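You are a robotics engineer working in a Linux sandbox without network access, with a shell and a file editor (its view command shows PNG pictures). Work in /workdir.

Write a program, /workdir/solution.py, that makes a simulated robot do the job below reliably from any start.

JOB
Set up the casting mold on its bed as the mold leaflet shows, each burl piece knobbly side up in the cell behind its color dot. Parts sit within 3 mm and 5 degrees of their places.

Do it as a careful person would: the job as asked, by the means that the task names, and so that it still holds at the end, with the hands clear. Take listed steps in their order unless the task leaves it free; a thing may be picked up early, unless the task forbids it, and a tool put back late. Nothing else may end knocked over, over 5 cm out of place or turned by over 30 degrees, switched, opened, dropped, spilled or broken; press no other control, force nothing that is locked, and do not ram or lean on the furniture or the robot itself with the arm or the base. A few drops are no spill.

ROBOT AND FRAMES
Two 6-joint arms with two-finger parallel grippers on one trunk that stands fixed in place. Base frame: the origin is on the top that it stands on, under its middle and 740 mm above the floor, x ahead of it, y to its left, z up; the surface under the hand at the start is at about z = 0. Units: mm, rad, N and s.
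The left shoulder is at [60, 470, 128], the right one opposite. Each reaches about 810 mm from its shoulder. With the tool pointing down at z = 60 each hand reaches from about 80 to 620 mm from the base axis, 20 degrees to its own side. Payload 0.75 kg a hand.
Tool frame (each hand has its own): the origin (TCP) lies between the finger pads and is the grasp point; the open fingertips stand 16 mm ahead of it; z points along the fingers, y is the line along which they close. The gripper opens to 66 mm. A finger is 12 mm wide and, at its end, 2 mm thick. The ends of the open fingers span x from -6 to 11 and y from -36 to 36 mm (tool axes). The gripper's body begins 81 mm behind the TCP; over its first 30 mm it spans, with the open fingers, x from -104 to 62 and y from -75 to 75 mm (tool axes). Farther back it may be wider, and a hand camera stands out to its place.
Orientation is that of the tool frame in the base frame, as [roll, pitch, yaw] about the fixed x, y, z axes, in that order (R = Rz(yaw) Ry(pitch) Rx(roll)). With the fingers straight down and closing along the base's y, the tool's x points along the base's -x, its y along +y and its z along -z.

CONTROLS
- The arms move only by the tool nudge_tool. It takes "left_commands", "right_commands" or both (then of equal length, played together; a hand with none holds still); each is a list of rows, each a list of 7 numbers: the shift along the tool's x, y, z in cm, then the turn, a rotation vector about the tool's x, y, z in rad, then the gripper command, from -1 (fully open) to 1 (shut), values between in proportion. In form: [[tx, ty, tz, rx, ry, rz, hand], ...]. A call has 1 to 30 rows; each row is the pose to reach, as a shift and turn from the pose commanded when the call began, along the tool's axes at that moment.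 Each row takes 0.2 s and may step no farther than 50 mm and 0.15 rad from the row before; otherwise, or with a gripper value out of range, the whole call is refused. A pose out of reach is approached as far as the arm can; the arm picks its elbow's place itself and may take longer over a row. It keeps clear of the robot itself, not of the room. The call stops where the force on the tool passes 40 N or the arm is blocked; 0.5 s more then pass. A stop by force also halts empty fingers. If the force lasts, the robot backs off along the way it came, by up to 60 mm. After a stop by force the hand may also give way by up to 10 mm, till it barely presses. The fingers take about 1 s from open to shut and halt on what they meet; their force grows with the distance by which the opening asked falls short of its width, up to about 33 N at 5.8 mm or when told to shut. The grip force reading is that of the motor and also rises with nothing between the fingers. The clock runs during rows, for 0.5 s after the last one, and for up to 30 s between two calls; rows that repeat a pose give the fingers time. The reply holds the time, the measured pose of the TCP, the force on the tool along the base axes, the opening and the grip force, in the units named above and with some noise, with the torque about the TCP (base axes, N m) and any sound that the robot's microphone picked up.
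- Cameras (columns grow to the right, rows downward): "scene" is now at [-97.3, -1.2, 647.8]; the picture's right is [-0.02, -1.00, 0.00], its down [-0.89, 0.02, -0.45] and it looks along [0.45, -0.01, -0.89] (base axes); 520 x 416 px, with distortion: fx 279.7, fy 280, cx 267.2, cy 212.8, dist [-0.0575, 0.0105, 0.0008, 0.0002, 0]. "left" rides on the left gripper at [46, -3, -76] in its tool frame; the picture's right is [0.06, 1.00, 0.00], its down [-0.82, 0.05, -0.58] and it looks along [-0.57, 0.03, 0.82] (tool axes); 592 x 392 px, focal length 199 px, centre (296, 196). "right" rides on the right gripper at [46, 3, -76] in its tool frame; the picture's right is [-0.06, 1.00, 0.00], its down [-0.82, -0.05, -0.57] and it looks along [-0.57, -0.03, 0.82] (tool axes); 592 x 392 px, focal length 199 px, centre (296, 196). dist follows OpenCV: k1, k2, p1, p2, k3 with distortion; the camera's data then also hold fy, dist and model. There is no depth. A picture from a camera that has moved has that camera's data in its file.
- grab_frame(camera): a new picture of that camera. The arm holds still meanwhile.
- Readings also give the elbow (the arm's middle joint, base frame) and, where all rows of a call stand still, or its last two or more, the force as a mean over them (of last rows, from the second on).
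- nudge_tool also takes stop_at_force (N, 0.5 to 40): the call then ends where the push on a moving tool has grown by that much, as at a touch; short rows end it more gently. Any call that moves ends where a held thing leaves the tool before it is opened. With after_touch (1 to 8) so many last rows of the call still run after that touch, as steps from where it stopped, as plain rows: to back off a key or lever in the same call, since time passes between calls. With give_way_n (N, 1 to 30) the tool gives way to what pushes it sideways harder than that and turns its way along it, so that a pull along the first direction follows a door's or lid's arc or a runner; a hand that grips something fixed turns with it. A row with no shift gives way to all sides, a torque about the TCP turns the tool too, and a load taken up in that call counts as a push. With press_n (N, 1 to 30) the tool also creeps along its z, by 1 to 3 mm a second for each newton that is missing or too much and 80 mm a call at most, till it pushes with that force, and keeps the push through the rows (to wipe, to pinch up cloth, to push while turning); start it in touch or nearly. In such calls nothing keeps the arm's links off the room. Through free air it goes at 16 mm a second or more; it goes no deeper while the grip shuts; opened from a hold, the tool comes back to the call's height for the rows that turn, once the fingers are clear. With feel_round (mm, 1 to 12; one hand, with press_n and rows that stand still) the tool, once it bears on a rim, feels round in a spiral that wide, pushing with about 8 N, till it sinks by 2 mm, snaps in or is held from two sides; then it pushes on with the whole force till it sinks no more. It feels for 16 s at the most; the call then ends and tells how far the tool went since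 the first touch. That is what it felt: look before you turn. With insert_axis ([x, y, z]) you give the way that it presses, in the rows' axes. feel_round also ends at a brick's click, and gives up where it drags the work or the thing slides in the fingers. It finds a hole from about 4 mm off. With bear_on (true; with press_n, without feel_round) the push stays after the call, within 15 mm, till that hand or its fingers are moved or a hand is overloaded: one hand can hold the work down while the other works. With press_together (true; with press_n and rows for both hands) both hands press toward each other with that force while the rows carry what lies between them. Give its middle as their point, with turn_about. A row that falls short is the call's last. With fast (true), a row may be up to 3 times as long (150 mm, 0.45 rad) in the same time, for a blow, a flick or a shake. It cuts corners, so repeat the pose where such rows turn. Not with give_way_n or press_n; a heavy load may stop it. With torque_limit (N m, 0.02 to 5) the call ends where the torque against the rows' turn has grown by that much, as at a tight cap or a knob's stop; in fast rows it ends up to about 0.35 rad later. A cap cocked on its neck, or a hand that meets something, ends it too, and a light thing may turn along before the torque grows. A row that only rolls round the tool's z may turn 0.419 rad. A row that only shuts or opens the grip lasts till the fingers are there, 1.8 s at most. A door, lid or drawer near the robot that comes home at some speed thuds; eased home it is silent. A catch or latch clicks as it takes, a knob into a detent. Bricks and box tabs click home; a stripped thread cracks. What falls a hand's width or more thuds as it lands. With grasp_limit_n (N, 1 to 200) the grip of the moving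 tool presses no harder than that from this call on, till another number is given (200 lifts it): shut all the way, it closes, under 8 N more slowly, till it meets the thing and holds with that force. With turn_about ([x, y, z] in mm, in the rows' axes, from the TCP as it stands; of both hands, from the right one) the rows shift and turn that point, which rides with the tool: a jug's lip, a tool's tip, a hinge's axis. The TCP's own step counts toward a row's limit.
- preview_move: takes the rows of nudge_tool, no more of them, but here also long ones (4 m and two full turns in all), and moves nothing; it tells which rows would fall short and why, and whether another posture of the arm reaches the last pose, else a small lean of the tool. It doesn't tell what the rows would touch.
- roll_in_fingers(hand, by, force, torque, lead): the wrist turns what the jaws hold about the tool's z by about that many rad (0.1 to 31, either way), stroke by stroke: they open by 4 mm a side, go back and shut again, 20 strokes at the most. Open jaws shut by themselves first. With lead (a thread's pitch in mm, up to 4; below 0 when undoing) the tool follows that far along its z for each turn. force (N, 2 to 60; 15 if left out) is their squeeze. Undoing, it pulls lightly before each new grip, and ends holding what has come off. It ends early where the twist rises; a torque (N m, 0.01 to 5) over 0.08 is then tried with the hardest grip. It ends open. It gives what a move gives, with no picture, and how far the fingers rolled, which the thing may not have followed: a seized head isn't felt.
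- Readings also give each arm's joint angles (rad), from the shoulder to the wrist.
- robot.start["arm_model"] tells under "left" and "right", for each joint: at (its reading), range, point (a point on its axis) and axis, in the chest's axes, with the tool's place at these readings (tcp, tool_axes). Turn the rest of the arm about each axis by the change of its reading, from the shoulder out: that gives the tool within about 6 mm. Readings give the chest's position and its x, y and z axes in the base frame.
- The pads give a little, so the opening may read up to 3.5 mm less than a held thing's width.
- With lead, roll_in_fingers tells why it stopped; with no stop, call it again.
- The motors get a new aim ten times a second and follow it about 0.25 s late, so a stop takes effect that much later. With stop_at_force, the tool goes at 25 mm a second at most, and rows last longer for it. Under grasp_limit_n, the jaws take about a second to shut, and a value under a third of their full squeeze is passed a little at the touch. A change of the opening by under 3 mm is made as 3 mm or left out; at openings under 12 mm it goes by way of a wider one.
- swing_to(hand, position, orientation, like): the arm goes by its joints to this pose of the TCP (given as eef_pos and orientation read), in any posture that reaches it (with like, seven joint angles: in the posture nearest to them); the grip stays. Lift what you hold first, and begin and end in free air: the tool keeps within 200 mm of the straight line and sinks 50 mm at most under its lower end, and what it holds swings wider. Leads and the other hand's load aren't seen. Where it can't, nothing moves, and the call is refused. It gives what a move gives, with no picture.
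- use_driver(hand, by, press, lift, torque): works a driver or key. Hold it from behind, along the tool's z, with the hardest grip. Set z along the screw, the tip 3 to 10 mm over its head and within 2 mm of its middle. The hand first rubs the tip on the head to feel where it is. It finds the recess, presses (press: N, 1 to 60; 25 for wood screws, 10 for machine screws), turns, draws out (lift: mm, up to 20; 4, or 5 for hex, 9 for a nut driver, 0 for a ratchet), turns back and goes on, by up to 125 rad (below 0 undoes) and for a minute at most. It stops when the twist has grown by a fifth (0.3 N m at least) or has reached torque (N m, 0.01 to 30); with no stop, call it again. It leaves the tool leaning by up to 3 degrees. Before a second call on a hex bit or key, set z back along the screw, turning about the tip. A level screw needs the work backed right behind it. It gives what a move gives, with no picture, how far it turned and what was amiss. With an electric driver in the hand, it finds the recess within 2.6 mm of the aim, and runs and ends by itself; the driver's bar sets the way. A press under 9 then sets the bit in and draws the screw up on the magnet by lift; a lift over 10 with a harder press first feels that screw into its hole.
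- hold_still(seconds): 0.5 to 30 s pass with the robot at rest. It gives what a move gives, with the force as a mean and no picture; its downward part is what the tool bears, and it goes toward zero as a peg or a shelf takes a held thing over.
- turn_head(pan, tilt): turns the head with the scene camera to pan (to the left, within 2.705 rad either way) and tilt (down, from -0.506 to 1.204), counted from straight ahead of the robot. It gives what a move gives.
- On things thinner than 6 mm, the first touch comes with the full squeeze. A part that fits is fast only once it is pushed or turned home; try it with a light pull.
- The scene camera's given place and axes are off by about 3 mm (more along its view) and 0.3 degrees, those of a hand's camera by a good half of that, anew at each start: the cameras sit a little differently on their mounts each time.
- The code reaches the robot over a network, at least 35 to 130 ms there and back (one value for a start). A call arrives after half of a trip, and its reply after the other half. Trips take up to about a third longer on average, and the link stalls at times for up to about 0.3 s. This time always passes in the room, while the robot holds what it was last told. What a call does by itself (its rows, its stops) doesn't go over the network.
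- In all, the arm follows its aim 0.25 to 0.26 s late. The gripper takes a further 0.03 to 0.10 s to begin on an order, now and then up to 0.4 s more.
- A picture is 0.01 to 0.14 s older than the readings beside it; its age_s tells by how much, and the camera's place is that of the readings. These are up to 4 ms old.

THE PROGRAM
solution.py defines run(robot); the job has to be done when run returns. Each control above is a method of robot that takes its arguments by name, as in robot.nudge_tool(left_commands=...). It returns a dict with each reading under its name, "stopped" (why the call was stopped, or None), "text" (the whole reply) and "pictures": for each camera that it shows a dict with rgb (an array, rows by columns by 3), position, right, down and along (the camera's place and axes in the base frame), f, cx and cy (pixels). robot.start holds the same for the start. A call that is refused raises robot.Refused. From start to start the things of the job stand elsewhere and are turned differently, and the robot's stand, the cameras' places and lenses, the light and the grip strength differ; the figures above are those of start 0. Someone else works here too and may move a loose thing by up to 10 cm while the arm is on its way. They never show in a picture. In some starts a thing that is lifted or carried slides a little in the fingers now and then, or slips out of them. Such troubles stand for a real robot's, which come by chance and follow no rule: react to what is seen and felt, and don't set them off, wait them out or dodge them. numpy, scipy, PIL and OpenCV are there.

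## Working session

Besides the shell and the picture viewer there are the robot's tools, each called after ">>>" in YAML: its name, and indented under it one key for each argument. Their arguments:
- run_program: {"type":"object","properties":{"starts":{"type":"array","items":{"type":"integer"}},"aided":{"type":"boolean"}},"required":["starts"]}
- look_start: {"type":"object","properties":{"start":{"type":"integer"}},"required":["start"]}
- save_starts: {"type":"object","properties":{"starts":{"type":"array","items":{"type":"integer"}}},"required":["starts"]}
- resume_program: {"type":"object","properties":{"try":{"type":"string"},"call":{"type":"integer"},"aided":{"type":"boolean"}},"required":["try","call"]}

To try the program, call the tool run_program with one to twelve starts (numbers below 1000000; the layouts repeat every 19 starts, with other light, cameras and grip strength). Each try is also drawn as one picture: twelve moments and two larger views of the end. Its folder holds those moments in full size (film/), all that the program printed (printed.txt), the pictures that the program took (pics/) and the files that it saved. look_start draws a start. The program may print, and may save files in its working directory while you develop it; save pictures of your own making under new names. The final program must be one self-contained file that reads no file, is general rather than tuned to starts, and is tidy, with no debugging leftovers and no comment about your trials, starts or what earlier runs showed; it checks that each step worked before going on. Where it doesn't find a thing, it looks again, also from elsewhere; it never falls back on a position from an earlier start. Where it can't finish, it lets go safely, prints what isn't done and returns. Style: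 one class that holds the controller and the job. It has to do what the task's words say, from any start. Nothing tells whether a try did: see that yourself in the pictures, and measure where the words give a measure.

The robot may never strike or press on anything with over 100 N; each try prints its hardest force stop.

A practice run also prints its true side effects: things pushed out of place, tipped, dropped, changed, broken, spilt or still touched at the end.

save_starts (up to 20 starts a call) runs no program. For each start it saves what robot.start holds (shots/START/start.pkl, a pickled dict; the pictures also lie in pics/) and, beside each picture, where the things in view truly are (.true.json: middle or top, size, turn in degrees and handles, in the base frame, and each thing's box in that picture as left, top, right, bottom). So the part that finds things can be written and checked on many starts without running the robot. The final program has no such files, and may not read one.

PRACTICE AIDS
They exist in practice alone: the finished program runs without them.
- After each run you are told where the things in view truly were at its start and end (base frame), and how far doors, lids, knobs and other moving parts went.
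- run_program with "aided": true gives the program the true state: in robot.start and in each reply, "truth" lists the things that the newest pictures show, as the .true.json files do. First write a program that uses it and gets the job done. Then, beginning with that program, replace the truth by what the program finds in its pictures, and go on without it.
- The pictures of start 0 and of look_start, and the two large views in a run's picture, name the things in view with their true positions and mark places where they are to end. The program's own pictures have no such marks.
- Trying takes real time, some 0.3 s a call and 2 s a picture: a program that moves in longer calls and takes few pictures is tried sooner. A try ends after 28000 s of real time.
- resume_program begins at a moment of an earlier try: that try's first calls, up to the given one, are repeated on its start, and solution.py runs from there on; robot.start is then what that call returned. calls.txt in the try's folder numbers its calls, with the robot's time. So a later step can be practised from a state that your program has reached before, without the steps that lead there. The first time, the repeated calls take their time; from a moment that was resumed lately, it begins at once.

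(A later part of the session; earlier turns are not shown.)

```bash
cd /workdir; sed -n '900,1262p' src/c_job.py
```

```text
        walls = [wall.part.pose for wall in self.seats[:2]]
        x = carry(inverse(self.bed.pose), goal[:3, 3])[0]
        near, far = carry(walls[0], (x, 0, 44)), carry(walls[1], (-x, 0, 44))
        across = carry(inverse(goal), far)[:2] - carry(inverse(goal), near)[:2]
        middle = np.r_[(near + far)[:2] / 2, goal[2, 3]]
        return pose(middle, goal[:3, :3]) @ turn(z=np.arctan(across[1] / across[0]))

    def measure_walls(self, view):
        for seat in filled(self.seats[:2]):
            prior = spread((.3, .3, .15, .004, .001, .002), seat.pose)
            fit = self.fit_part(view, seat.part, seat.part.pose, prior)
            if fit.matched > 40 and fit.share > .5:
                seat.part.pose = fit.pose

    def splay(self, view):
        """By how much the tops of the two walls are pushed apart."""
        total = 0
        for seat in filled(self.seats[:2]):
            priors = [spread((.3, .3, .15, tilt, .001, .002), seat.pose) for tilt in (.004, .06)]
            fit = self.fit_twice(view, seat.part, seat.part.pose, priors, pivot=seat.pose[:3, 3])
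            total -= carry(inverse(seat.part.pose) @ fit.pose, (0, 0, WALL_HEIGHT))[1]
        return total

    def sight(self, arm):
        """Measure the held part and the walls in one picture. True if the held part is seen."""
        view = self.look(arm)
        self.measure_walls(view)
        return self.measure_held(arm, view)

    def tap_along(self, arm, edge, rim, slide, beyond):
        """Tap a leaning part along the rim that it bears on, till it is in line or sinks.

        Friction holds it while it bears, and also while it is pushed against a side. So it is
        moved between taps, and along each axis only as far as needed.
        """
        def error():
            return offset(np.eye(4), inverse(rim) @ arm.tool @ edge)

        def in_base(twist):
            return np.kron(np.eye(2), rim[:3, :3]) @ twist
        first, asked = error()[:2], np.zeros(2)
        for _ in range(14):
            self.settle(arm, TOUCH)
            way = error()
            spare = asked - (first - way[:2])
            due = (way[:2] * slide + beyond > .2) & (spare * slide < 5)
            if way[2] > 3 or not (due * slide).any():
                break
            step = np.where(slide, due * slide, .6 * way[:2] * (np.abs(spare) < 3))
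            asked += step
            self.creep(arm, (0, 0, self.load(arm) / 3 + 2, 0, 0, 0),
                       in_base(np.r_[step, 0, 0, 0, .6 * way[5]]), np.zeros(6),
                       (0, 0, -2, 0, 0, 0), pivot=rim[:3, 3])
        self.creep(arm, in_base(np.r_[np.clip(spare, -1.5, 1.5) - spare, 0, 0, 0, 0]))

    def feel_in(self, arm, seat, nominal, beyond, aside):
        """Lean the held part so that a lower edge dips into its seat; line it up and right it."""
        leg = YOKE_LEG if seat.shape is YOKE else 0
        slide = min(slides_at(seat, nominal), key=lambda slide: np.linalg.norm(
            wrist_of(arm.shoulder, nominal @ leaning(seat.shape, slide) @ inverse(arm.hold))))

        def edge():
            return arm.hold @ shift(z=leg)

        def rim():
            return raised(self.aim(seat, nominal), seat.depth + leg) @ shift(aside * (not slide[0]))

        def entry():
            return rim() @ shift(*-1.8 * slide) @ leaning(seat.shape, slide)
        self.travel(arm, raised(entry(), leg + 30) @ inverse(edge()))
        self.sight(arm)
        self.reach(arm, raised(entry(), leg + 22) @ inverse(edge()), within=2.5)
        self.descend(arm, edge(), entry(), leg + 12)
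        if not self.sight(arm) or not self.descend(arm, edge(), entry(), 1.5, stride=1.5):
            return False
        self.tap_along(arm, edge(), rim(), slide, beyond)
        for share in (.6, .3, 0, 0):
            self.steer(arm, edge(), rim() @ shift(*.3 * slide) @ leaning(seat.shape, share * slide),
                       np.clip((PRESS - self.load(arm)) / 3, 0, 1.8))
        if offset(rim(), arm.tool @ edge())[2] < 3.5:
            self.settle(arm, PRESS)
        return offset(rim(), arm.tool @ edge())[2] > 3

    def bring_home(self, arm, seat, nominal):
        """Lower a part that has entered its seat. A divider beside its slots splays the walls."""
        if seat.shape is DIVIDER:
            self.descend(arm, arm.hold, self.aim(seat, nominal), seat.depth - 13, stride=3)
            if self.splay(self.look(arm)) > MOST_SPLAY:
                return False
        for _ in range(3):
            goal = self.aim(seat, nominal)
            self.descend(arm, arm.hold, goal, 2, stride=3)
            self.settle(arm, 2 * TOUCH)
            if offset(arm.held.pose, goal)[2] < HOME[seat.shape.kind]:
                return True
            self.creep(arm, (0, 0, self.load(arm) / 3 + 1, 0, 0, 0))
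            self.sight(arm)
        return False

    def insert(self, arm, seat, nominal):
        """Bring the held part into its seat, varying the aim a little from try to try."""
        for aim in ((0, 0), (.4, 0), (0, .9), (0, -.9), (.8, 0), (-.3, 0), (.4, 1.5), (.4, -1.5)):
            if self.feel_in(arm, seat, nominal, *aim) and self.bring_home(arm, seat, nominal):
                return self.let_go(arm, 7 if seat.shape is YOKE else 14)
            self.withdraw(arm, nominal[2, 3] + seat.depth + 4 + YOKE_LEG * (seat.shape is YOKE))
            self.go(arm, raised(arm.tool, 30), stride=8)
        raise Trouble(f'the {seat.name} does not go in')

    def withdraw(self, arm, height):
        """Draw the held part straight up till its foot is at this height, without side pressure."""
        track = arm.held.pose
        for _ in range(25):
            if arm.held.pose[2, 3] < height:
                self.steer(arm, arm.hold, track, -3)

    def lay_in(self, arm, seat, nominal):
        """Lower a burl piece into its cell as far as the fingers fit beside it, and let it sink."""
        self.travel(arm, raised(nominal, seat.depth + 22) @ inverse(arm.hold))
        self.sight(arm)
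        goal = self.aim(seat, nominal)
        self.reach(arm, raised(goal, seat.depth + 14) @ inverse(arm.hold), within=2.5)
        self.descend(arm, arm.hold, goal, seat.depth + 7)
        self.sight(arm)
        self.hover_at(arm, goal, max(seat.depth - CELL_REACH - tip_height(inverse(arm.hold)), 0))
        if offset(arm.held.pose, goal)[2] > seat.depth - 15:
            raise Trouble(f'the {seat.name} does not go in')
        self.let_go(arm, CELL_OPENING)

    def hover_at(self, arm, goal, height):
        """Lower the held part to about this height, stopping where it is right over its goal."""
        for spare in (2.4, 1.2, 0):
            self.descend(arm, arm.hold, goal, height + spare, stride=1.8)
            if np.hypot(*offset(arm.held.pose, goal)[:2]) < .7:
                return

    def centre(self, arm, part, seat):
        """Measure a burl piece in its cell from above, and set it anew till it is in the middle."""
        for tries_left in reversed(range(5)):
            view = self.look_from(arm, self.overhead(arm, seat), 8)
            level = spread((1, 1, .01, 1e-4, 1e-4, 1e-4))
            bed = align(view, [self.bed], self.bodies(), seat.pose[:3, 3], level)
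            goal = pose(bed.twist[:3]) @ place_in(seat, part)
            part.pose = self.fit_part(view, part, goal, spread((2, 2, .1, .002, .002, .04))).pose
            along, across, *_, yaw = offset(inverse(goal) @ part.pose, np.eye(4))
            seat.miss = np.hypot(along, across)
            if seat.miss < CENTRED and abs(yaw) < .06 or abs(along) > 4 or not tries_left:
                return
            arm = self.reset_burl(part, seat, goal @ shift(.7 * along, across), goal)

    def reset_burl(self, part, seat, between, goal):
        """Lower the fingers beside a burl piece, and move it by its top. Gives the arm."""
        grasps = self.grasps(part.shape, UPRIGHT, shared=False)
        costs = self.put_costs(part, grasps, raised(goal, 12)) + [grasp.cost for grasp in grasps]
        plan = self.cheapest([(costs, part, seat, goal)], grasps)
        arm, tool = plan.arm, between @ plan.grasp.tool
        tool = raised(tool, goal[2, 3] + seat.depth - CELL_REACH - tip_height(tool))
        self.look_from(arm, raised(tool, 30), 2.5)
        self.set_gap(arm, plan.grasp.width + CELL_OPENING)
        self.descend(arm, np.eye(4), tool, 0)
        if offset(arm.tool, tool)[2] < 2:
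            self.grip(arm, part, part.pose, plan.grasp)
            self.go(arm, raised(arm.tool, 8), stride=4)
            self.hover_at(arm, goal, 0)
        self.let_go(arm, CELL_OPENING * bool(arm.held))
        return arm

    def overhead(self, arm, seat):
        """A pose from which the hand's camera looks straight down into a seat."""
        def cost(tool):
            turning = np.linalg.norm(offset(tool, arm.tool)[3:])
            return self.effort(arm, tool, FULL_GAP, None) + 2 * turning
        camera = pose(CAMERA_MOUNT[arm.name][:3, 3])
        return min((raised(seat.pose, 165) @ turn(z=yaw) @ turn(y=.17) @ DOWN @ inverse(camera)
                    for yaw in np.arange(8) * PI / 4), key=cost)

    def stand_down(self, arm, spot):
        """Set the held part on the table."""
        self.travel(arm, raised(spot, 30) @ inverse(arm.hold))
        self.measure_held(arm, self.look(arm))
        self.reach(arm, raised(spot, 15) @ inverse(arm.hold), within=2.5)
        self.descend(arm, arm.hold, spot, 3, stride=3)
        self.settle(arm, TOUCH)
        part = arm.held
        self.let_go(arm, 14)
        part.pose = pose(part.pose[:3, 3] * (1, 1, 0) + (0, 0, spot[2, 3]), spot[:3, :3])

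    def is_askew(self, view, part, seat):
        """Whether the picture shows a divider beside its slots, or a part's end on the rim."""
        if part.shape.kind in ('divider', 'burl'):
            return part.shape is DIVIDER and self.splay(view) > MOST_SPLAY
        goal = place_in(seat, part)
        pitch = seat.depth / (WALL.size[0] if part.shape is WALL else 2 * WALL_Y)
        prior = spread((.7, .6, .2, .005, .002, .7 / part.shape.size[0]), goal)
        propped = [raised(goal, seat.depth / 2) @ about_middle(part.shape, turn(y=side * pitch))
                   for side in (1, -1)]
        level, *rivals = (self.fit_part(view, part, each, prior).share for each in [goal] + propped)
        return max(rivals) > max(level + .04, .55)

    def is_seated(self, view, part, seat):
        """Whether the picture shows the part in this seat. One that is new there gets its pose."""
        goal = place_in(seat, part)
        burl = part.shape.kind == 'burl'
        sigmas = ([(2, 2, .1, .002, .002, .04), (3, 3, 4, .1, .1, .04)] if burl else
                  [(.7, .7, .2, .005, .003, .01), (1.5, 1.5, 3, .03, .02, .02)])
        priors = [spread(each, goal) for each in sigmas]
        fit = self.fit_twice(view, part, goal, priors, lowest=goal[2, 3] - 1.5)
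        error = offset(fit.pose, goal)
        if burl:
            others = [body for body in self.bodies() if body is not part]
            placed = (hue_share(view, Record(shape=part.shape, pose=fit.pose), others) > .6
                      and error[2] < 8 and tilt_of(fit.pose) < .3)
        else:
            placed = np.linalg.norm(error[:3]) < 3 and np.linalg.norm(error[3:]) < .07
        seated = placed and fit.share > .55 and fit.matched > 12
        if seated and not part.seat:
            part.pose = fit.pose
        return seated

    # -------------------------------------------------------------- the job, step by step

    def missing(self):
        return [part for part in self.parts if part.pose is None]

    def confirm(self, arm, part, seat):
        """Look at a part from one or two places, and count it as seated if it is."""
        burl, spots = part.shape.kind == 'burl', [self.beside(arm, arm.tool), arm.tool]
        for spot in reversed(spots) if burl else spots:
            view = self.look_from(arm, spot, 8)
            if self.is_askew(view, part, seat):
                break
            if self.is_seated(view, part, seat):
                if burl:
                    self.centre(arm, part, seat)
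                seat.part, part.seat = part, seat
                return True
        return False

    def advance(self, parts, seats):
        """Look at the handiest of these parts, and move it on unless it is in a seat already."""
        plan = self.plan(parts, seats)
        arm, part = self.inspect(plan), plan.part
        seat = self.seat_near(part)
        if not (seat and self.confirm(arm, part, seat)):
            self.move(part, seats)

    def move(self, part, seats):
        """Bring a part into one of these seats, or a step nearer to that; without seats, aside."""
        plan = self.plan([part], seats)
        failures = sum(np.linalg.norm(place - middle_of(part)) < 12 for place in self.failed_picks)
        if failures > 1 or not np.isfinite(plan.cost):
            self.failed_picks = []
            if self.on_bed(part.shape, part.pose) and self.take_apart() or self.shove(part):
                return
        if not np.isfinite(plan.cost):
            self.lose(part, f'there is no way to move the {part.shape.kind}')
        arm, seat = plan.arm, plan.seat
        self.failed_picks.append(middle_of(part))
        grasp = self.take(arm, part, plan.grasp)
        self.failed_picks.pop()
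        if seat:
            (self.lay_in if part.shape.kind == 'burl' else self.insert)(arm, seat, plan.goal)
            if not self.confirm(arm, part, seat):
                raise Trouble(f'the {seat.name} is not in its seat')
        elif plan.goal is not None:
            self.stand_down(arm, plan.goal)
        elif grasp.shared:
            self.put_aside(self.hand_over(arm))
        else:
            self.put_aside(arm)
            self.survey()

    def take_apart(self):
        """Put aside the last seated part that the fingers can get at. False if there is none."""
        for seat in filled(self.seats)[::-1]:
            part = seat.part
            if np.isfinite(self.plan([part], []).cost):
                seat.part = part.seat = None
                self.move(part, [])
                return True
        return False

    def next_step(self, due):
        """Fill this seat or a like one, once nothing is missing, astray on the bed or in early."""
        loose = [part for part in self.parts if part.seat is None and part.pose is not None]
        strays = [part for part in loose if self.on_bed(part.shape, part.pose)]
        early = any(STAGES.index(seat.shape.kind) > STAGES.index(due.shape.kind)
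                    for seat in filled(self.seats))
        if strays:
            self.advance(strays, [])
        elif self.missing():
            self.search()
        elif not (early and self.take_apart()):
            self.advance([part for part in loose if part.shape is due.shape],
                         [seat for seat in self.seats if seat.shape is due.shape and not seat.part])

    def check_mold(self):
        """Look the mold over. A part that no view shows in its seat counts as missing."""
        doubtful = filled(self.seats)
        for spot, arm in product(((-20, 50, 125, 0, 0), (10, 0, 125, -60, 10)), self.arms):
            if doubtful:
                view = self.look_from(arm, self.viewpoint(arm, *spot), 15)
                doubtful = [seat for seat in doubtful if not self.is_seated(view, seat.part, seat)]
        for seat in doubtful:
            seat.part.pose = seat.part.seat = seat.part = None
        if doubtful:
            raise Trouble('out of place: ' + ', '.join(seat.name for seat in doubtful))

    def free_hands(self):
        """Draw empty hands away from whatever they are at, and set down what is still held."""
        for arm in self.arms:
            if arm.held and arm.gap < arm.width - 4:
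                arm.held.pose = arm.held = None
            if not arm.held and not arm.parked:
                self.back_off(arm, min(max(arm.gap + 4, 20), FULL_GAP))
        for arm in self.arms:
            if arm.held:
                self.withdraw(arm, GROOVE_FLOOR + WALL_HEIGHT)
                self.put_aside(arm)

    def work(self):
        """Take stock, and do what is left of the job in the leaflet's order."""
        if self.troubles:
            self.free_hands()
        self.survey()
        for arm in self.arms[::-1]:
            if not arm.learnt:
                self.learn_arm(arm)
        self.check_mold()
        for _ in range(4 * len(self.seats)):
            empty = [seat for seat in self.seats if seat.part is None]
            if not empty:
                return self.check_mold()
            self.next_step(empty[0])
        raise Trouble('the job does not get on')

    def run(self):
        while self.troubles < PATIENCE:
            try:
                self.work()
                break
            except SETBACKS as trouble:
                print('Trouble:', trouble)
                self.troubles += 1
        self.finish()

    def finish(self):
        """Let go safely, take the hands away and tell what is not done."""
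        steps = [self.free_hands] * 2 if self.troubles == PATIENCE else []
        steps += [partial(*call) for call in product((self.set_down_here, self.park), self.arms)]
        for step in steps:
            try:
                step()
            except SETBACKS as trouble:
                print('Trouble:', trouble)
        missing = [seat.name for seat in self.seats if seat.part is None or seat.miss > TOLERANCE]
        if missing or not self.seats:
            print('Not done:', ', '.join(missing) or 'the whole mold')
        else:
            print('The mold is set up.')


def run(robot):
    MoldSetter(robot).run()
```

```bash
cd /workdir; cat src/b_arm.py; cat t57.py; cat x_slip.py; cat x_cap.py
```

```text
# ------------------------------------------------------------------ arms

UPPER_ARM, ELBOW_OFFSET, FOREARM, HAND_LENGTH = 300, 59.5, 300, 199.8
JOINT_LOW, JOINT_HIGH = (-3, -1.75, .1, -2.2, .3, -2.95), (3, 1.17, 2.9, 2.2, 2.15, 2.95)
FRICTION_LAG = np.array([1.8, 10, 5.5, 2, 2, 2]) * 1e-3
DOWN = turn(y=PI)
FINGERTIP, FULL_GAP, TRAVEL_HEIGHT = 16, 66, 92
CAMERA_MOUNT = {'left': shift(46.4, -2.8, -76) @ turn(-.4901, -.4618, 1.4598),
                'right': shift(46.4, 2.8, -76) @ turn(-.4691, -.4980, 1.5744)}

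# Errors of an arm: joint offsets, two sags, its base, its camera's mount, and a local remainder.
ARM_SIGMAS = np.r_[[.03] * 6, [.008] * 2, [3] * 3, [.003] * 3, [.5] * 3, [.002] * 3,
                   [.5] * 3, [.002] * 3]
LOCAL = slice(20, 26)


def tool_pose(shoulder, angles):
    waist, lift, elbow, roll, bend, spin = angles
    return (pose(shoulder) @ turn(z=waist) @ turn(y=lift) @ shift(ELBOW_OFFSET, 0, UPPER_ARM)
            @ turn(y=elbow) @ shift(z=FOREARM) @ turn(z=roll) @ turn(y=bend) @ turn(z=spin)
            @ shift(z=HAND_LENGTH))


def wrist_of(shoulder, tool):
    return tool[:3, 3] - HAND_LENGTH * tool[:3, 2] - shoulder


def joint_angles(shoulder, tool):
    wrist = wrist_of(shoulder, tool)
    upper, skew = np.hypot(UPPER_ARM, ELBOW_OFFSET), np.arctan2(ELBOW_OFFSET, UPPER_ARM)
    cosine = (wrist @ wrist - upper ** 2 - FOREARM ** 2) / (2 * upper * FOREARM)
    fold = np.arccos(np.clip(cosine, -1, .97))  # an elbow that gets straight may flip over
    waist = np.arctan2(wrist[1], wrist[0])
    lift = (np.arctan2(np.hypot(*wrist[:2]), wrist[2]) - skew
            - np.arctan2(FOREARM * np.sin(fold), upper + FOREARM * np.cos(fold)))
    rest = (turn(z=waist) @ turn(y=lift + fold + skew))[:3, :3].T @ tool[:3, :3]
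    return np.array([waist, lift, fold + skew, np.arctan2(rest[1, 2], rest[0, 2]),
                     np.arccos(np.clip(rest[2, 2], -1, 1)), np.arctan2(rest[2, 1], -rest[2, 0])])


def true_tool(arm, reading, errors=None):
    """Where the tool is when it reads like this."""
    errors = arm.errors if errors is None else errors
    angles = joint_angles(arm.shoulder, reading)
    plain = tool_pose(arm.shoulder, angles)
    sag = np.hypot(*wrist_of(arm.shoulder, reading)[:2]) / 500, np.sin(angles[1] + angles[2])
    angles += errors[:6]
    angles[1:3] += errors[6:8] * sag
    return (motion(errors[8:14], (300, 0, 0)) @ tool_pose(arm.shoulder, angles)
            @ inverse(plain) @ reading @ motion(errors[LOCAL]))


def true_camera(arm, reading, errors=None):
    errors = arm.errors if errors is None else errors
    return true_tool(arm, reading, errors) @ CAMERA_MOUNT[arm.name] @ motion(errors[14:20])


def reading_for(arm, tool):
    """What the arm has to read for its tool to be at this pose."""
    reading = tool
    for _ in range(4):
        reading = reading @ inverse(true_tool(arm, reading)) @ tool
    return reading


def hand_points(gap):
    """Points on the fingers and the gripper's body, in the tool's frame."""
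    points = [(x, y, z) for x in np.linspace(-104, 62, 7) for y in np.linspace(-75, 75, 6)
              for z in (-81, -125)]
    points += [(x, y, -68) for x in (35, 60) for y in (-20, 20)]
    for back in (0, 5, 10, 16, 24, 34, 46, 60, 75):
        width, thickness = 5 + .28 * back, 2 + .45 * back
        points += [(x, side * (gap / 2 + y), FINGERTIP - back) for side in (1, -1)
                   for x in (-width, 0, width) for y in (0, thickness)]
    return np.array(points)


def tip_height(tool):
    return carry(tool, (0, 0, FINGERTIP))[2]


def distances(points, body):
    """From each point to the body; negative inside it."""
    local = carry(inverse(body.pose), points)[:, None]
    outside = np.maximum(body.shape.boxes[..., 0] - local, local - body.shape.boxes[..., 1])
    return (np.linalg.norm(np.maximum(outside, 0), axis=2) + np.minimum(outside.max(2), 0)).min(1)


def raised(frame, height):
    return shift(z=height) @ frame
import t58,numpy as np
m,j=t58.job('045_start2',66)
d=j.decoys[0]; part=m.Record(shape=d.shape,pose=d.pose); print('tilt',m.tilt_of(d.pose))
for g in j.grasps_for(part)[:40:5]:
    t=j.grasping(part,g); p=m.carry(t,m.hand_points(g.opening))
    print(g.width,'low %.1f'%p[:,2].min(),'bed %.1f'%m.distances(p,j.bed).min(),'room %.0f'%j.room(p),[round(j.strain(a,t),0) for a in j.arms])
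# test harness: lets go of some parts just after lifting them, or on the way
_KINDS = {'wall': [1], 'divider': [1, 3], 'burl': [2], 'yoke': [1]}
_N = {}
_take = _Dev.take
def _slip_take(s, arm, part, grasp):
    fresh = stands(part.pose)
    made = _take(s, arm, part, grasp)
    k = part.shape.kind; _N[k] = _N.get(k, 0) + fresh
    if fresh and _N[k] in _KINDS[k]:
        rng = np.random.default_rng(int(abs(arm.errors[0]) * 1e6) + s.robot.n)
        s.go(arm, shift(*rng.normal(size=2) * 5, -rng.uniform(0, 30)) @ arm.tool @ turn(x=rng.normal() * .1, y=rng.normal() * .1))
        arm.held = None; s.set_gap(arm, 66); s.robot.hold_still(seconds=1); part.pose = None
        raise Trouble('TEST DROP')
    return made
_Dev.take = _slip_take
# test harness: ends the run at a cap on the calls
_CAP = 1700
class _Cap(BaseException): pass
_work = _Dev.work
def _capped_step(s, due, _inner=_Dev.next_step):
    if s.robot.n > _CAP: raise _Cap
    _inner(s, due)
_Dev.next_step = _capped_step
def _capped_run(s, _inner=_Dev.run):
    try: _inner(s)
    except _Cap: s.p('CAP'); s.finish()
_Dev.run = _capped_run
```

```bash
cd /workdir; cat src/a_vision.py
```

```text
"""Set up the casting mold: two walls, four dividers, three burl pieces, two yokes.

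The scene camera finds the parts roughly. The hand cameras fit box models of the bed and the
parts to the edges in their pictures; each view of the bed also calibrates that arm. A part is
measured in the fingers, steered over its seat, felt into it and checked there by a picture.
Lengths are in mm, angles in rad, and poses are 4 x 4 matrices in the base frame.
"""
from functools import partial
from itertools import permutations, product
from types import SimpleNamespace as Record

import cv2
import numpy as np
from scipy.spatial.distance import cdist
from scipy.spatial.transform import Rotation

PI = np.pi
HANDS = ('left', 'right')


# ------------------------------------------------------------------ poses

def pose(position=(0, 0, 0), rotation=None):
    result = np.eye(4)
    result[:3, 3] = position
    if rotation is not None:
        result[:3, :3] = rotation
    return result


def shift(x=0, y=0, z=0):
    return pose((x, y, z))


def turn(x=0, y=0, z=0):
    """The pose that turns by this rotation vector."""
    return pose(rotation=cv2.Rodrigues(np.array([x, y, z], float))[0])


def inverse(frame):
    return pose(-frame[:3, :3].T @ frame[:3, 3], frame[:3, :3].T)


def carry(frame, points):
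    """Points that are given in a frame, in the axes that the frame is given in."""
    return np.asarray(points) @ frame[:3, :3].T + frame[:3, 3]


def motion(twist, pivot=(0, 0, 0)):
    """The rigid motion that turns by twist[3:] about the pivot and shifts by twist[:3]."""
    return pose(np.add(pivot, twist[:3])) @ turn(*twist[3:]) @ pose(np.negative(pivot))


def offset(frame, origin):
    """The twist about its own origin that takes one pose (origin) to another (frame)."""
    rotation = Rotation.from_matrix(frame[:3, :3] @ origin[:3, :3].T)
    return np.r_[frame[:3, 3] - origin[:3, 3], rotation.as_rotvec()]


def mismatch(frame, other):
    """How far two poses are apart, with a turn counted by what it does 200 mm from its axis."""
    return np.linalg.norm(offset(frame, other) * (1, 1, 1, 200, 200, 200))


def spread(sigmas, frame=None):
    """The covariance of a twist whose six sigmas are given along a frame's axes."""
    axes = np.eye(6) if frame is None else np.kron(np.eye(2), frame[:3, :3])
    return (axes * np.square(sigmas)) @ axes.T


# ------------------------------------------------------------------ the things of the job

MAT, SLATE, WHITE, RED = (95, 130, 105), (72, 75, 80), (225, 239, 242), (190, 70, 55)
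WOOD = (165, 143, 95)
DYES = {'blue': (66, 124, 185), 'orange': (195, 130, 55), 'purple': (130, 88, 170)}
MAT_TOP, HOLDER_FLOOR, HOLDER_TOP, GROOVE_FLOOR, BED_TOP = 1.1, 5, 15, 8.4, 14.1
WALL_Y, SLOT_X, CELL_X, NOTCH_X = 41, (-57, -19, 19, 57), (-38, 0, 38), 73
WALL_HEIGHT, NOTCH_FLOOR, YOKE_LEG = 46, 41, 23


def creases(boxes):
    """The ends of the creases of a union of boxes."""
    grid = [np.unique(boxes[:, axis]) for axis in range(3)]
    cells = np.stack(np.meshgrid(*[(g[1:] + g[:-1]) / 2 for g in grid], indexing='ij'), -1)
    cells = cells[..., None, :]
    solid = np.pad(((cells > boxes[..., 0]) & (cells < boxes[..., 1])).all(-1).any(-1), 1)
    lines = []
    for a, b, c in ((0, 1, 2), (1, 2, 0), (2, 0, 1)):
        bend = np.diff(np.diff(solid.transpose(a, b, c).astype(int), axis=1), axis=2) != 0
        for j, k in zip(*np.nonzero(bend.any(0))):
            for ends in grid[a][np.flatnonzero(np.diff(bend[:, j, k]))].reshape(-1, 2):
                line = np.zeros((2, 3))
                line[:, a], line[:, b], line[:, c] = ends, grid[b][j], grid[c][k]
                lines.append(line)
    return lines


def ring(x, y, z):
    """The sides of a level polygon with these corners."""
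    corners = np.c_[x, y, np.full(len(x), z)]
    return list(zip(corners, np.roll(corners, 1, axis=0)))


def make_shape(kind, colour, boxes, dots=(), lines=(), steps=(2, 2, 2), rough=0):
    """A model made of boxes, long along its x and standing on its z = 0, with dots on top.

    Its creases and the further lines are sampled at a step that depends on their direction.
    Its top may be rough by so many mm.
    """
    boxes = np.array(boxes, float).reshape(-1, 3, 2)
    low, high = boxes[..., 0].min(0), boxes[..., 1].max(0)
    lines = creases(boxes) + list(lines)
    angles = np.linspace(0, 2 * PI, 32, endpoint=False)
    for x, y, radius, _ in dots:
        lines += ring(x + radius * np.cos(angles), y + radius * np.sin(angles), high[2] + .4)
    points, directions = [], []
    for first, last in lines:
        length = np.linalg.norm(last - first)
        direction = (last - first) / length
        step = steps[np.abs(direction).argmax()]
        count = max(1, int((length - 1) / step))
        places = (np.arange(count) - (count - 1) / 2) * step
        points += [(first + last) / 2 + place * direction for place in places]
        directions += [direction] * count
    corners = np.array([(x, y, z) for x in (low[0], high[0]) for y in (low[1], high[1])
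                        for z in (low[2], high[2])])
    points = np.array(points)
    return Record(kind=kind, colour=np.array(colour, float), boxes=boxes, dots=dots,
                  points=points, directions=np.array(directions), corners=corners,
                  slack=rough * (points[:, 2] > high[2] - 3), size=high - low,
                  middle=(low + high) / 2)


def make_bed(dyes):
    """The bed with dots of these dyes, from left to right."""
    lands = ((-75, -WALL_Y - 6.5), (-WALL_Y + 6.5, WALL_Y - 6.5), (WALL_Y + 6.5, 70))
    boxes = [(-110, 110, -75, 70, MAT_TOP, GROOVE_FLOOR)]
    boxes += [(-110, 110, *land, MAT_TOP, BED_TOP) for land in lands]
    boxes += [(*end, -75, 70, MAT_TOP, BED_TOP) for end in ((-110, -85.5), (85.5, 110))]
    dots = [(x, -62, 8, dye) for x, dye in zip(CELL_X, dyes)]
    return make_shape('bed', SLATE, boxes, dots, steps=(3, 3, 3))


def make_wall():
    """The slots are in the wall's +y face."""
    inner, outer = NOTCH_X - 7.5, NOTCH_X + 7.5
    cuts = [-85, -outer, -inner, *(x + s for x in SLOT_X for s in (-4.5, 4.5)), inner, outer, 85]
    boxes = [(*land, -6, 6, 0, WALL_HEIGHT) for land in np.reshape(cuts, (-1, 2))]
    boxes += [(-inner, inner, -6, 2, 0, WALL_HEIGHT), (-85, -inner, -6, 6, 0, NOTCH_FLOOR),
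              (inner, 85, -6, 6, 0, NOTCH_FLOOR)]
    return make_shape('wall', WHITE, boxes)


BED, WALL = make_bed(DYES), make_wall()
DIVIDER = make_shape('divider', WHITE, [(-38.5, 38.5, -4, 4, 0, 39)], steps=(2, .5, 2),
                     lines=ring((-37.5, 37.5, 37.5, -37.5), (-3, -3, 3, 3), 40))  # a bevelled top
YOKE = make_shape('yoke', RED, [(-57, 57, -6.8, 6.8, YOKE_LEG, 40), (-57, -48, -6.8, 6.8, 0, 40),
                                (48, 57, -6.8, 6.8, 0, 40)], steps=(2, 1, 2))
BURLS = {dye: make_shape('burl', colour, [(-29, 29, -12.5, 12.5, 0, 31)], rough=1)
         for dye, colour in DYES.items()}

UPRIGHT, LYING, ON_END = turn(), turn(x=PI / 2), turn(y=PI / 2)
RESTS = (UPRIGHT, LYING, inverse(LYING), ON_END, inverse(ON_END), LYING @ LYING)


def about_middle(shape, rotation):
    """A rotation of a shape about its middle, as a pose in the shape's frame."""
    return pose(shape.middle) @ rotation @ pose(-shape.middle)


def middle_of(body):
    return carry(body.pose, body.shape.middle)


def top_of(shape, frame):
    return carry(frame, shape.corners)[:, 2].max()


def extent(shape, rest):
    """The length, width and height of a shape that is turned from upright by one of the RESTS."""
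    return np.abs(rest[:3, :3]) @ shape.size


def resting(shape, rest):
    """The pose of the shape that rests like this on the plane z = 0."""
    return shift(z=extent(shape, rest)[2] / 2) @ rest @ pose(-shape.middle)


def rest_of(frame):
    """Which of the RESTS a pose is nearest to."""
    return max(RESTS, key=lambda rest: rest[2, :3] @ frame[2, :3])


def tilt_of(frame):
    return np.arccos(min(rest_of(frame)[2, :3] @ frame[2, :3], 1))


def stands(frame):
    return rest_of(frame) is UPRIGHT and tilt_of(frame) < .12


# ------------------------------------------------------------------ pictures

def hue(rgb):
    light = np.log(np.maximum(rgb, 8))
    return light[..., ::2] - light[..., 1:2]


def make_view(picture):
    """A picture without distortion and colour cast, with its camera's pose as it is read."""
    lens = np.array([[picture['f'], 0, picture['cx']],
                     [0, picture.get('fy', picture['f']), picture['cy']], [0, 0, 1]], float)
    rgb = picture['rgb']
    if 'dist' in picture:
        rgb = cv2.undistort(rgb, lens, np.array(picture['dist'], float))
    else:
        lens[:2, 2] -= .5
    image = rgb.astype(np.float32)
    red, green, blue = image.transpose(2, 0, 1)
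    mat = (green > 1.15 * red) & (green > 1.08 * blue) & (green > 60)
    if mat.sum() > 1500:
        image *= (MAT / np.median(image[mat], axis=0)).astype(np.float32)
    axes = np.array([picture['right'], picture['down'], picture['along']]).T
    return Record(image=image, focal=np.diag(lens)[:2], centre=lens[:2, 2],
                  camera=pose(picture['position'], Rotation.from_matrix(axes).as_matrix()),
                  clear=np.ones(image.shape[:2], np.float32), only=None)


def mask_fingers(view, gap):
    """Mark the part of a hand camera's picture that the fingers cover."""
    shut = np.array([(0, 152), (-85, 189), (-132, 184), (-180, 215), (-195, 310), (-330, 395),
                     (-42, 395), (-31, 370), (-2, 190)])
    wide = np.array([(-69, 148), (-235, 184), (-297, 177), (-380, 200), (-400, 310), (-500, 395),
                     (-183, 395), (-135, 340), (-67, 170)])
    outline = shut + (wide - shut) * gap / 66
    cover = np.zeros(view.clear.shape, np.uint8)
    for side in (1, -1):
        cv2.fillPoly(cover, [np.int32(outline * (side, 1) + (view.centre[0], 0))], 1)
    dark = cv2.GaussianBlur(view.image.max(2), (0, 0), 1) < 80
    cover = cv2.erode(cover, np.ones((17, 17))) | (cv2.dilate(cover, np.ones((27, 27))) & dark)
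    view.clear = 1 - cv2.dilate(cover, np.ones((3, 3))).astype(np.float32)


def project(view, points):
    """Pixels and depths of points."""
    local = carry(inverse(view.camera), points)
    depth = np.maximum(local[..., 2:], 1e-3)
    return local[..., :2] / depth * view.focal + view.centre, depth[..., 0]


def rays(view, pixels):
    local = np.c_[(pixels - view.centre) / view.focal, np.ones(len(pixels))]
    return local @ view.camera[:3, :3].T


def at_height(view, pixels, height):
    """The points at a height that these pixels look at."""
    ray, eye = rays(view, pixels), view.camera[:3, 3]
    return eye + ray * ((height - eye[2]) / np.minimum(ray[:, 2], -1e-3))[:, None]


def sample(image, pixels, how=cv2.INTER_LINEAR):
    """The image's values at a 2D array of pixels; zero outside of it."""
    return cv2.remap(image, pixels.astype(np.float32), None, how)


def trace(view, pixels, bodies):
    """Depth and expected colour at these pixels."""
    ray = rays(view, pixels)
    depth, colour = np.full(len(ray), 1e6), np.tile(np.array(MAT, float), (len(ray), 1))
    for body in bodies:
        outline, ahead = project(view, carry(body.pose, body.shape.corners))
        near = np.arange(len(ray))
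        if ahead.min() > 1:
            near = near[((pixels >= outline.min(0)) & (pixels <= outline.max(0))).all(1)]
        eye = carry(inverse(body.pose), view.camera[:3, 3])
        local = ray[near] @ body.pose[:3, :3] + 1e-9
        low, high = ((body.shape.boxes[..., k] - eye).T[:, :, None] / local.T[:, None]
                     for k in (0, 1))
        entry = np.minimum(low, high)
        inside = entry.max(0)
        inside[(inside > np.maximum(low, high).min(0)) | (inside < 0)] = 2e6
        hit = np.flatnonzero(inside.min(0) < depth[near])
        box = inside[:, hit].argmin(0)
        depth[near[hit]] = inside[box, hit]
        upward = np.abs(body.pose[2, entry[:, box, hit].argmax(0)])
        colour[near[hit]] = body.shape.colour * (.55 + .45 * upward[:, None])
        spot = eye + local[hit] * inside[box, hit, None]
        for x, y, radius, dye in body.shape.dots:
            colour[near[hit[np.hypot(spot[:, 0] - x, spot[:, 1] - y) < radius]]] = DYES[dye]
        if view.only:
            colour[near[hit]] = body.shape.colour if body.shape is view.only else MAT
    return depth, colour


def visible_edges(view, targets, bodies, blind=False):
    """The targets' crease points that should show as a clean step of colour.

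    Blind, all points in sight are given, and no step is foretold for them.
    """
    points = np.vstack([carry(t.pose, t.shape.points) for t in targets])
    points[:, 2] = np.maximum(points[:, 2], MAT_TOP)
    along = np.vstack([t.shape.directions @ t.pose[:3, :3].T for t in targets])
    pixels, depth = project(view, points)
    blur = np.hypot(1, np.hstack([t.shape.slack for t in targets]) * view.focal[0] / depth)
    tangent = project(view, points + .1 * along)[0] - pixels
    length = np.linalg.norm(tangent, axis=1)
    inside = (pixels > 3).all(1) & (pixels < np.array(view.clear.shape[::-1]) - 4).all(1)
    keep = np.flatnonzero(inside & (depth > 15) & (length * depth > .02 * view.focal[0]))
    keep = keep[trace(view, pixels[keep], bodies)[0] > depth[keep] - 1.5]
    normals = tangent[keep, ::-1] * (1, -1) / length[keep, None]
    if blind:
        return Record(points=points[keep], pixels=pixels[keep], normals=normals, blur=blur[keep],
                      contrast=None)
    across = pixels[keep] + np.array([-2.2, -.3, .3, 2.2])[:, None, None] * normals
    colours = trace(view, across.reshape(-1, 2), bodies)[1].reshape(4, -1, 3)
    steps = np.diff(colours, axis=0)
    size = np.linalg.norm(steps, axis=2)
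    column, row = across.round().astype(int).transpose(2, 0, 1)
    good = (size[1] > 20) & (size[0] < 10) & (size[2] < 10) & view.clear[row, column].all(0)
    keep = keep[good]
    return Record(points=points[keep], pixels=pixels[keep], normals=normals[good], blur=blur[keep],
                  contrast=steps[1, good],
                  tint=np.linalg.norm(hue(colours[2, good]) - hue(colours[1, good]), axis=1))


def edge_finder(view, edges, reach):
    """A function from shifts along the edges' normals to the way left to the nearest real edge.

    Both are counted in units of the edges' blur.
    """
    ticks = np.arange(-2 * reach - 3, 2 * reach + 4) / 2
    line = edges.pixels[:, None] + ticks[:, None] * edges.normals[:, None]
    side = edges.normals[:, None, ::-1] * (1, -1)
    profile = sum(sample(view.image, line + k * side, cv2.INTER_CUBIC) for k in (-1, 0, 1)) / 3
    if edges.contrast is None:
        step = np.linalg.norm(profile[:, 3:-1] - profile[:, 1:-3], axis=2)
        real = step[:, 1:-1] > 12
    else:
        change = profile[:, 4:] - profile[:, :-4]
        expected = np.linalg.norm(edges.contrast, axis=1)[:, None]
        step = np.einsum('nsc,nc->ns', change, edges.contrast / expected)
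        clear, hues = sample(view.clear, line) > .5, hue(profile)
        tint = np.linalg.norm(hues[:, 6:] - hues[:, :-6], axis=2)
        real = ((step > np.maximum(.2 * expected, .6 * np.linalg.norm(change, axis=2)))[:, 1:-1]
                & (tint >= .22 * edges.tint[:, None]) & clear[:, 5:-1] & clear[:, 1:-5])
    before, here, after = step[:, :-2], step[:, 1:-1], step[:, 2:]
    peak = real & (here >= before) & (here > after)
    ticks = ticks[3:-3]
    place = ticks + .25 * (before - after) / np.minimum(before - 2 * here + after, -1e-6)
    left = np.maximum.accumulate(np.where(peak, place, -1e3), axis=1)
    right = np.minimum.accumulate(np.where(peak, place, 1e3)[:, ::-1], axis=1)[:, ::-1]
    nearest = np.where(ticks - left < right - ticks, left, right)
    rows = np.arange(len(nearest))

    def way_left(shifts):
        columns = np.clip(2 * (shifts * edges.blur + reach) + .5, 0, 4 * reach).astype(int)
        return nearest[rows, columns] / edges.blur - shifts
    return way_left


def align(view, targets, bodies, pivot, prior, noise=.7, blind=False):
    """The twist about the pivot that lays the targets' edges on those of the picture.

    prior is the covariance of that twist. The result holds the twist, its covariance, how many
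    edge points were expected and matched, and the same for the patches of the picture that they
    lie in (extent and cover).
    """
    stiffness = np.linalg.inv(prior)
    twist, moved = np.zeros(6), Record(**vars(view))
    for limit in (45, 6, 3):
        moved.camera = inverse(motion(twist, pivot)) @ view.camera
        edges = visible_edges(moved, targets, bodies, blind)
        if len(edges.pixels) < 10:
            return Record(twist=np.zeros(6), spread=prior, matched=0, expected=0, share=0,
                          cover=0, extent=0)
        local = carry(inverse(moved.camera), edges.points)
        pull = edges.normals * view.focal / local[:, 2:]
        pull = np.c_[pull, -(pull * local[:, :2]).sum(1) / local[:, 2]] @ moved.camera[:3, :3].T
        jacobian = np.c_[pull, np.cross(edges.points - pivot, pull)]
        sigma = np.sqrt(np.einsum('ni,ij,nj->n', jacobian, prior, jacobian))
        reach = int(np.clip(3.5 * np.percentile(sigma, 80) + 2, 3, limit))
        way_left = edge_finder(moved, edges, reach + int(2 * edges.blur.max() - 2))
        jacobian /= edges.blur[:, None]
        steps = np.zeros((1, 6))
        if reach > 6:
            draws = np.random.default_rng(0).multivariate_normal(twist, 2 * prior, 60 * reach)
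            votes = np.exp(-np.square(way_left(draws @ jacobian.T) / (1 + reach / 8))).sum(1)
            steps = np.vstack([steps, draws[np.argsort(-votes)[:12]]])
        for width in np.geomspace(1 + reach / 5, .8, 7):
            miss = way_left(steps @ jacobian.T)
            weighted = jacobian.T / (noise * (1 + np.square(miss / width)))[:, None] ** 2
            hessian = weighted @ jacobian + stiffness
            force = weighted @ miss[..., None] - stiffness @ (twist + steps)[..., None]
            steps = steps + np.linalg.solve(hessian, force)[..., 0]
        hits = np.exp(-np.square(way_left(steps @ jacobian.T) / 1.2))
        total = twist + steps
        best = np.argmax(hits.sum(1) - .5 * np.einsum('ni,ij,nj->n', total, stiffness, total))
        twist, hits = total[best], hits[best]
    patches = edges.pixels // 4 @ (1, 1000)
    _, patch, crowd = np.unique(patches, return_inverse=True, return_counts=True)
    return Record(twist=twist, spread=np.linalg.inv(hessian[best]), matched=hits.sum(),
                  expected=len(hits), share=hits.mean(), cover=hits @ (1 / crowd[patch]),
                  extent=len(crowd))


def hue_map(view, colour):
    """For each pixel, how much it has this colour's hue."""
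    stray = np.linalg.norm(hue(view.image) - hue(colour), axis=2)
    return np.float32(np.exp(-(stray / (.55 * np.linalg.norm(hue(MAT) - hue(colour)))) ** 4))


def paint_map(view, colour):
    """For each pixel, how much it looks like a lit top face of this colour on the mat."""
    axis = np.subtract(colour, MAT)
    share = (view.image - np.float32(MAT)) @ axis / (axis @ axis)
    return np.float32(np.clip(np.minimum(share, 2.4 - share), 0, 1) * hue_map(view, colour))


def stencil(view, shape):
    """The view with this shape's hue painted flat, and all else as bare mat."""
    cover = cv2.GaussianBlur(cv2.medianBlur(hue_map(view, shape.colour), 3), (0, 0), .6)
    image = np.float32(MAT + cover[..., None] * (shape.colour - MAT))
    return Record(**{**vars(view), 'image': image, 'only': shape})


def silhouette(view, body):
    """A mask of the body's bounding box in the picture."""
    mask = np.zeros(view.clear.shape, np.uint8)
    pixels = project(view, carry(body.pose, body.shape.corners))[0].clip(-5e3, 5e3)
    return cv2.fillConvexPoly(mask, cv2.convexHull(np.int32(pixels.round())), 1)


def hue_share(view, body, bodies):
    """How much of what should be seen of a body has the body's hue."""
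    pixels = np.argwhere(silhouette(view, body) * view.clear > .5)[::5, ::-1]
    others = [other for other in bodies if other is not body]
    column, row = pixels[trace(view, pixels, [body])[0] < trace(view, pixels, others)[0]].T
    return hue_map(view, body.shape.colour)[row, column].sum() / (len(row) + 5)


def is_reversed(view, burl, bodies):
    """Whether a burl piece's outline is wavy at what is taken for its foot, and not at its top."""
    def bend(values):
        return np.abs(values[:-4] - 2 * values[2:-2] + values[4:])
    view = stencil(view, burl.shape)
    edges = visible_edges(view, [burl], bodies)
    edges.blur[:] = 1
    waves = bend(edge_finder(view, edges, 6)(np.zeros((1, len(edges.blur))))[0])
    in_line = (bend(edges.points).sum(1) < .01) & (waves < 8)
    heights = carry(inverse(burl.pose), edges.points[2:-2])[:, 2]
    foot, top = (waves[in_line & (np.abs(heights - end) < 1.2)] for end in (0, burl.shape.size[2]))
    return min(len(foot), len(top)) > 10 and top.mean() < .38 and foot.mean() > .45


def top_pattern(shape, rest):
    """42 points along the top of a resting shape, then 48 points just round it."""
    ends = carry(resting(shape, rest), shape.boxes.transpose(0, 2, 1))
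    low, high = ends.min(1), ends.max(1)
    spots = np.random.default_rng(0).uniform(low.min(0) - 9, high.max(0) + 9, (3000, 3))
    outside = np.maximum(low - spots[:, None], spots[:, None] - high)[..., :2].max(2)
    distance = outside.min(1)
    spots[:, 2] = np.where(outside <= np.maximum(distance, 0)[:, None], high[:, 2], 0).max(1)
    inner = spots[distance < -1][:42]
    return np.vstack([inner[inner[:, 0].argsort()], spots[(distance > 3) & (distance < 8)][:48]])


def search_top(view, paint, seeds, shape, rest, floor_at):
    """The best score, seed and pose of a resting shape whose top is centred on one of the seeds."""
    placed, pattern = resting(shape, rest), top_pattern(shape, rest)
    height = top_of(shape, placed)
    floor = floor_at(at_height(view, seeds, height + BED_TOP))
    feet = at_height(view, seeds, height + floor) - (0, 0, height)
    lopsided = shape is YOKE and rest is LYING
    best = Record(score=-2)
    for yaw in np.arange(0, 2 * PI if lopsided else PI, 5 / shape.size[0]):
        seen = sample(paint, project(view, feet[:, None] + carry(turn(z=yaw), pattern))[0])
        thirds = seen[:, :42].reshape(-1, 3, 14).mean(2)
        scores = (thirds.min(1) + thirds.mean(1)) / 2 - seen[:, 42:].mean(1)
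        k = scores.argmax()
        if scores[k] > best.score:
            best = Record(score=scores[k], seed=k, pose=pose(feet[k]) @ turn(z=yaw) @ placed)
    return best


def seeds_in(view, paint):
    """A sample of the pixels of this paint that look at where the arms work."""
    pixels = np.argwhere(paint > .45)[:, ::-1].astype(float)
    spots = at_height(view, pixels, 30)
    pixels = pixels[(spots[:, 0] > -40) & (spots[:, 0] < 680) & (np.abs(spots[:, 1]) < 530)]
    return np.random.default_rng(0).permutation(pixels)[:1200]


def find_bed(view):
    """The bed in the scene camera's picture, with its pose and the order of its dots, or None."""
    paint = np.minimum(1.7 * paint_map(view, SLATE), 1)
    seeds = seeds_in(view, cv2.blur(paint, (21, 21)) * .7)
    seeds = seeds[at_height(view, seeds, BED_TOP)[:, 0] > 120]
    if not len(seeds):
        return None
    rough = search_top(view, paint, seeds, BED, UPRIGHT, lambda spots: np.full(len(spots), MAT_TOP))
    choices = []
    for yaw in (0, PI):
        bed = Record(shape=BED, pose=rough.pose @ about_middle(BED, turn(z=yaw)))
        fit = align(view, [bed], [bed], bed.pose[:3, 3], spread((6, 6, .01, 1e-4, 1e-4, .05)))
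        found = motion(fit.twist, bed.pose[:3, 3]) @ bed.pose
        dots = project(view, carry(found, [(x, y, BED_TOP) for x, y, _, _ in BED.dots]))[0]
        shown = {dye: sample(paint_map(view, DYES[dye]), dots[None])[0] for dye in DYES}
        for dyes in permutations(DYES):
            agreement = np.mean([shown[dye][k] for k, dye in enumerate(dyes)])
            choices.append((agreement * fit.share, found, dyes))
    score, found, dyes = max(choices, key=lambda choice: choice[0])
    return Record(shape=make_bed(dyes), pose=found) if score > .3 else None


def find_leaflets(view):
    """A mask of the big white sheets, and the foot line of the nearest one as two points."""
    white = np.uint8(paint_map(view, WHITE) > .4)
    _, labels, stats, middles = cv2.connectedComponentsWithStats(white)
    sheets, feet = np.zeros_like(white), []
    for label in 1 + np.flatnonzero(stats[1:, cv2.CC_STAT_AREA] > 1500):
        pixels = np.argwhere(labels == label)[:, ::-1]
        if at_height(view, pixels.astype(float), 0)[:, 0].max() < 750:
            continue
        lowest = np.array([(u, pixels[pixels[:, 0] == u, 1].max() + .5)
                           for u in np.unique(pixels[:, 0])])
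        spots = at_height(view, lowest, 0)[:, :2]
        first, second = np.random.default_rng(0).choice(spots, (2, 300))
        normals = (second - first)[:, ::-1] * (1, -1) + 1e-6
        normals /= np.linalg.norm(normals, axis=1)[:, None]
        normals *= np.sign(normals[:, :1])
        behind = np.einsum('kni,ki->kn', spots - first[:, None], normals)
        best = ((np.abs(behind) < 5).sum(1) * (normals[:, 0] > .5)).argmax()
        ends = spots[np.abs(behind[best]) < 5][[0, -1]]
        pixels = pixels[(at_height(view, pixels, 0)[:, :2] - first[best]) @ normals[best] > -4]
        if len(pixels) and np.linalg.norm(ends[1] - ends[0]) > 1:
            cv2.fillConvexPoly(sheets, cv2.convexHull(np.int32(pixels)), 1)
            feet.append(ends)
    return sheets, feet
```

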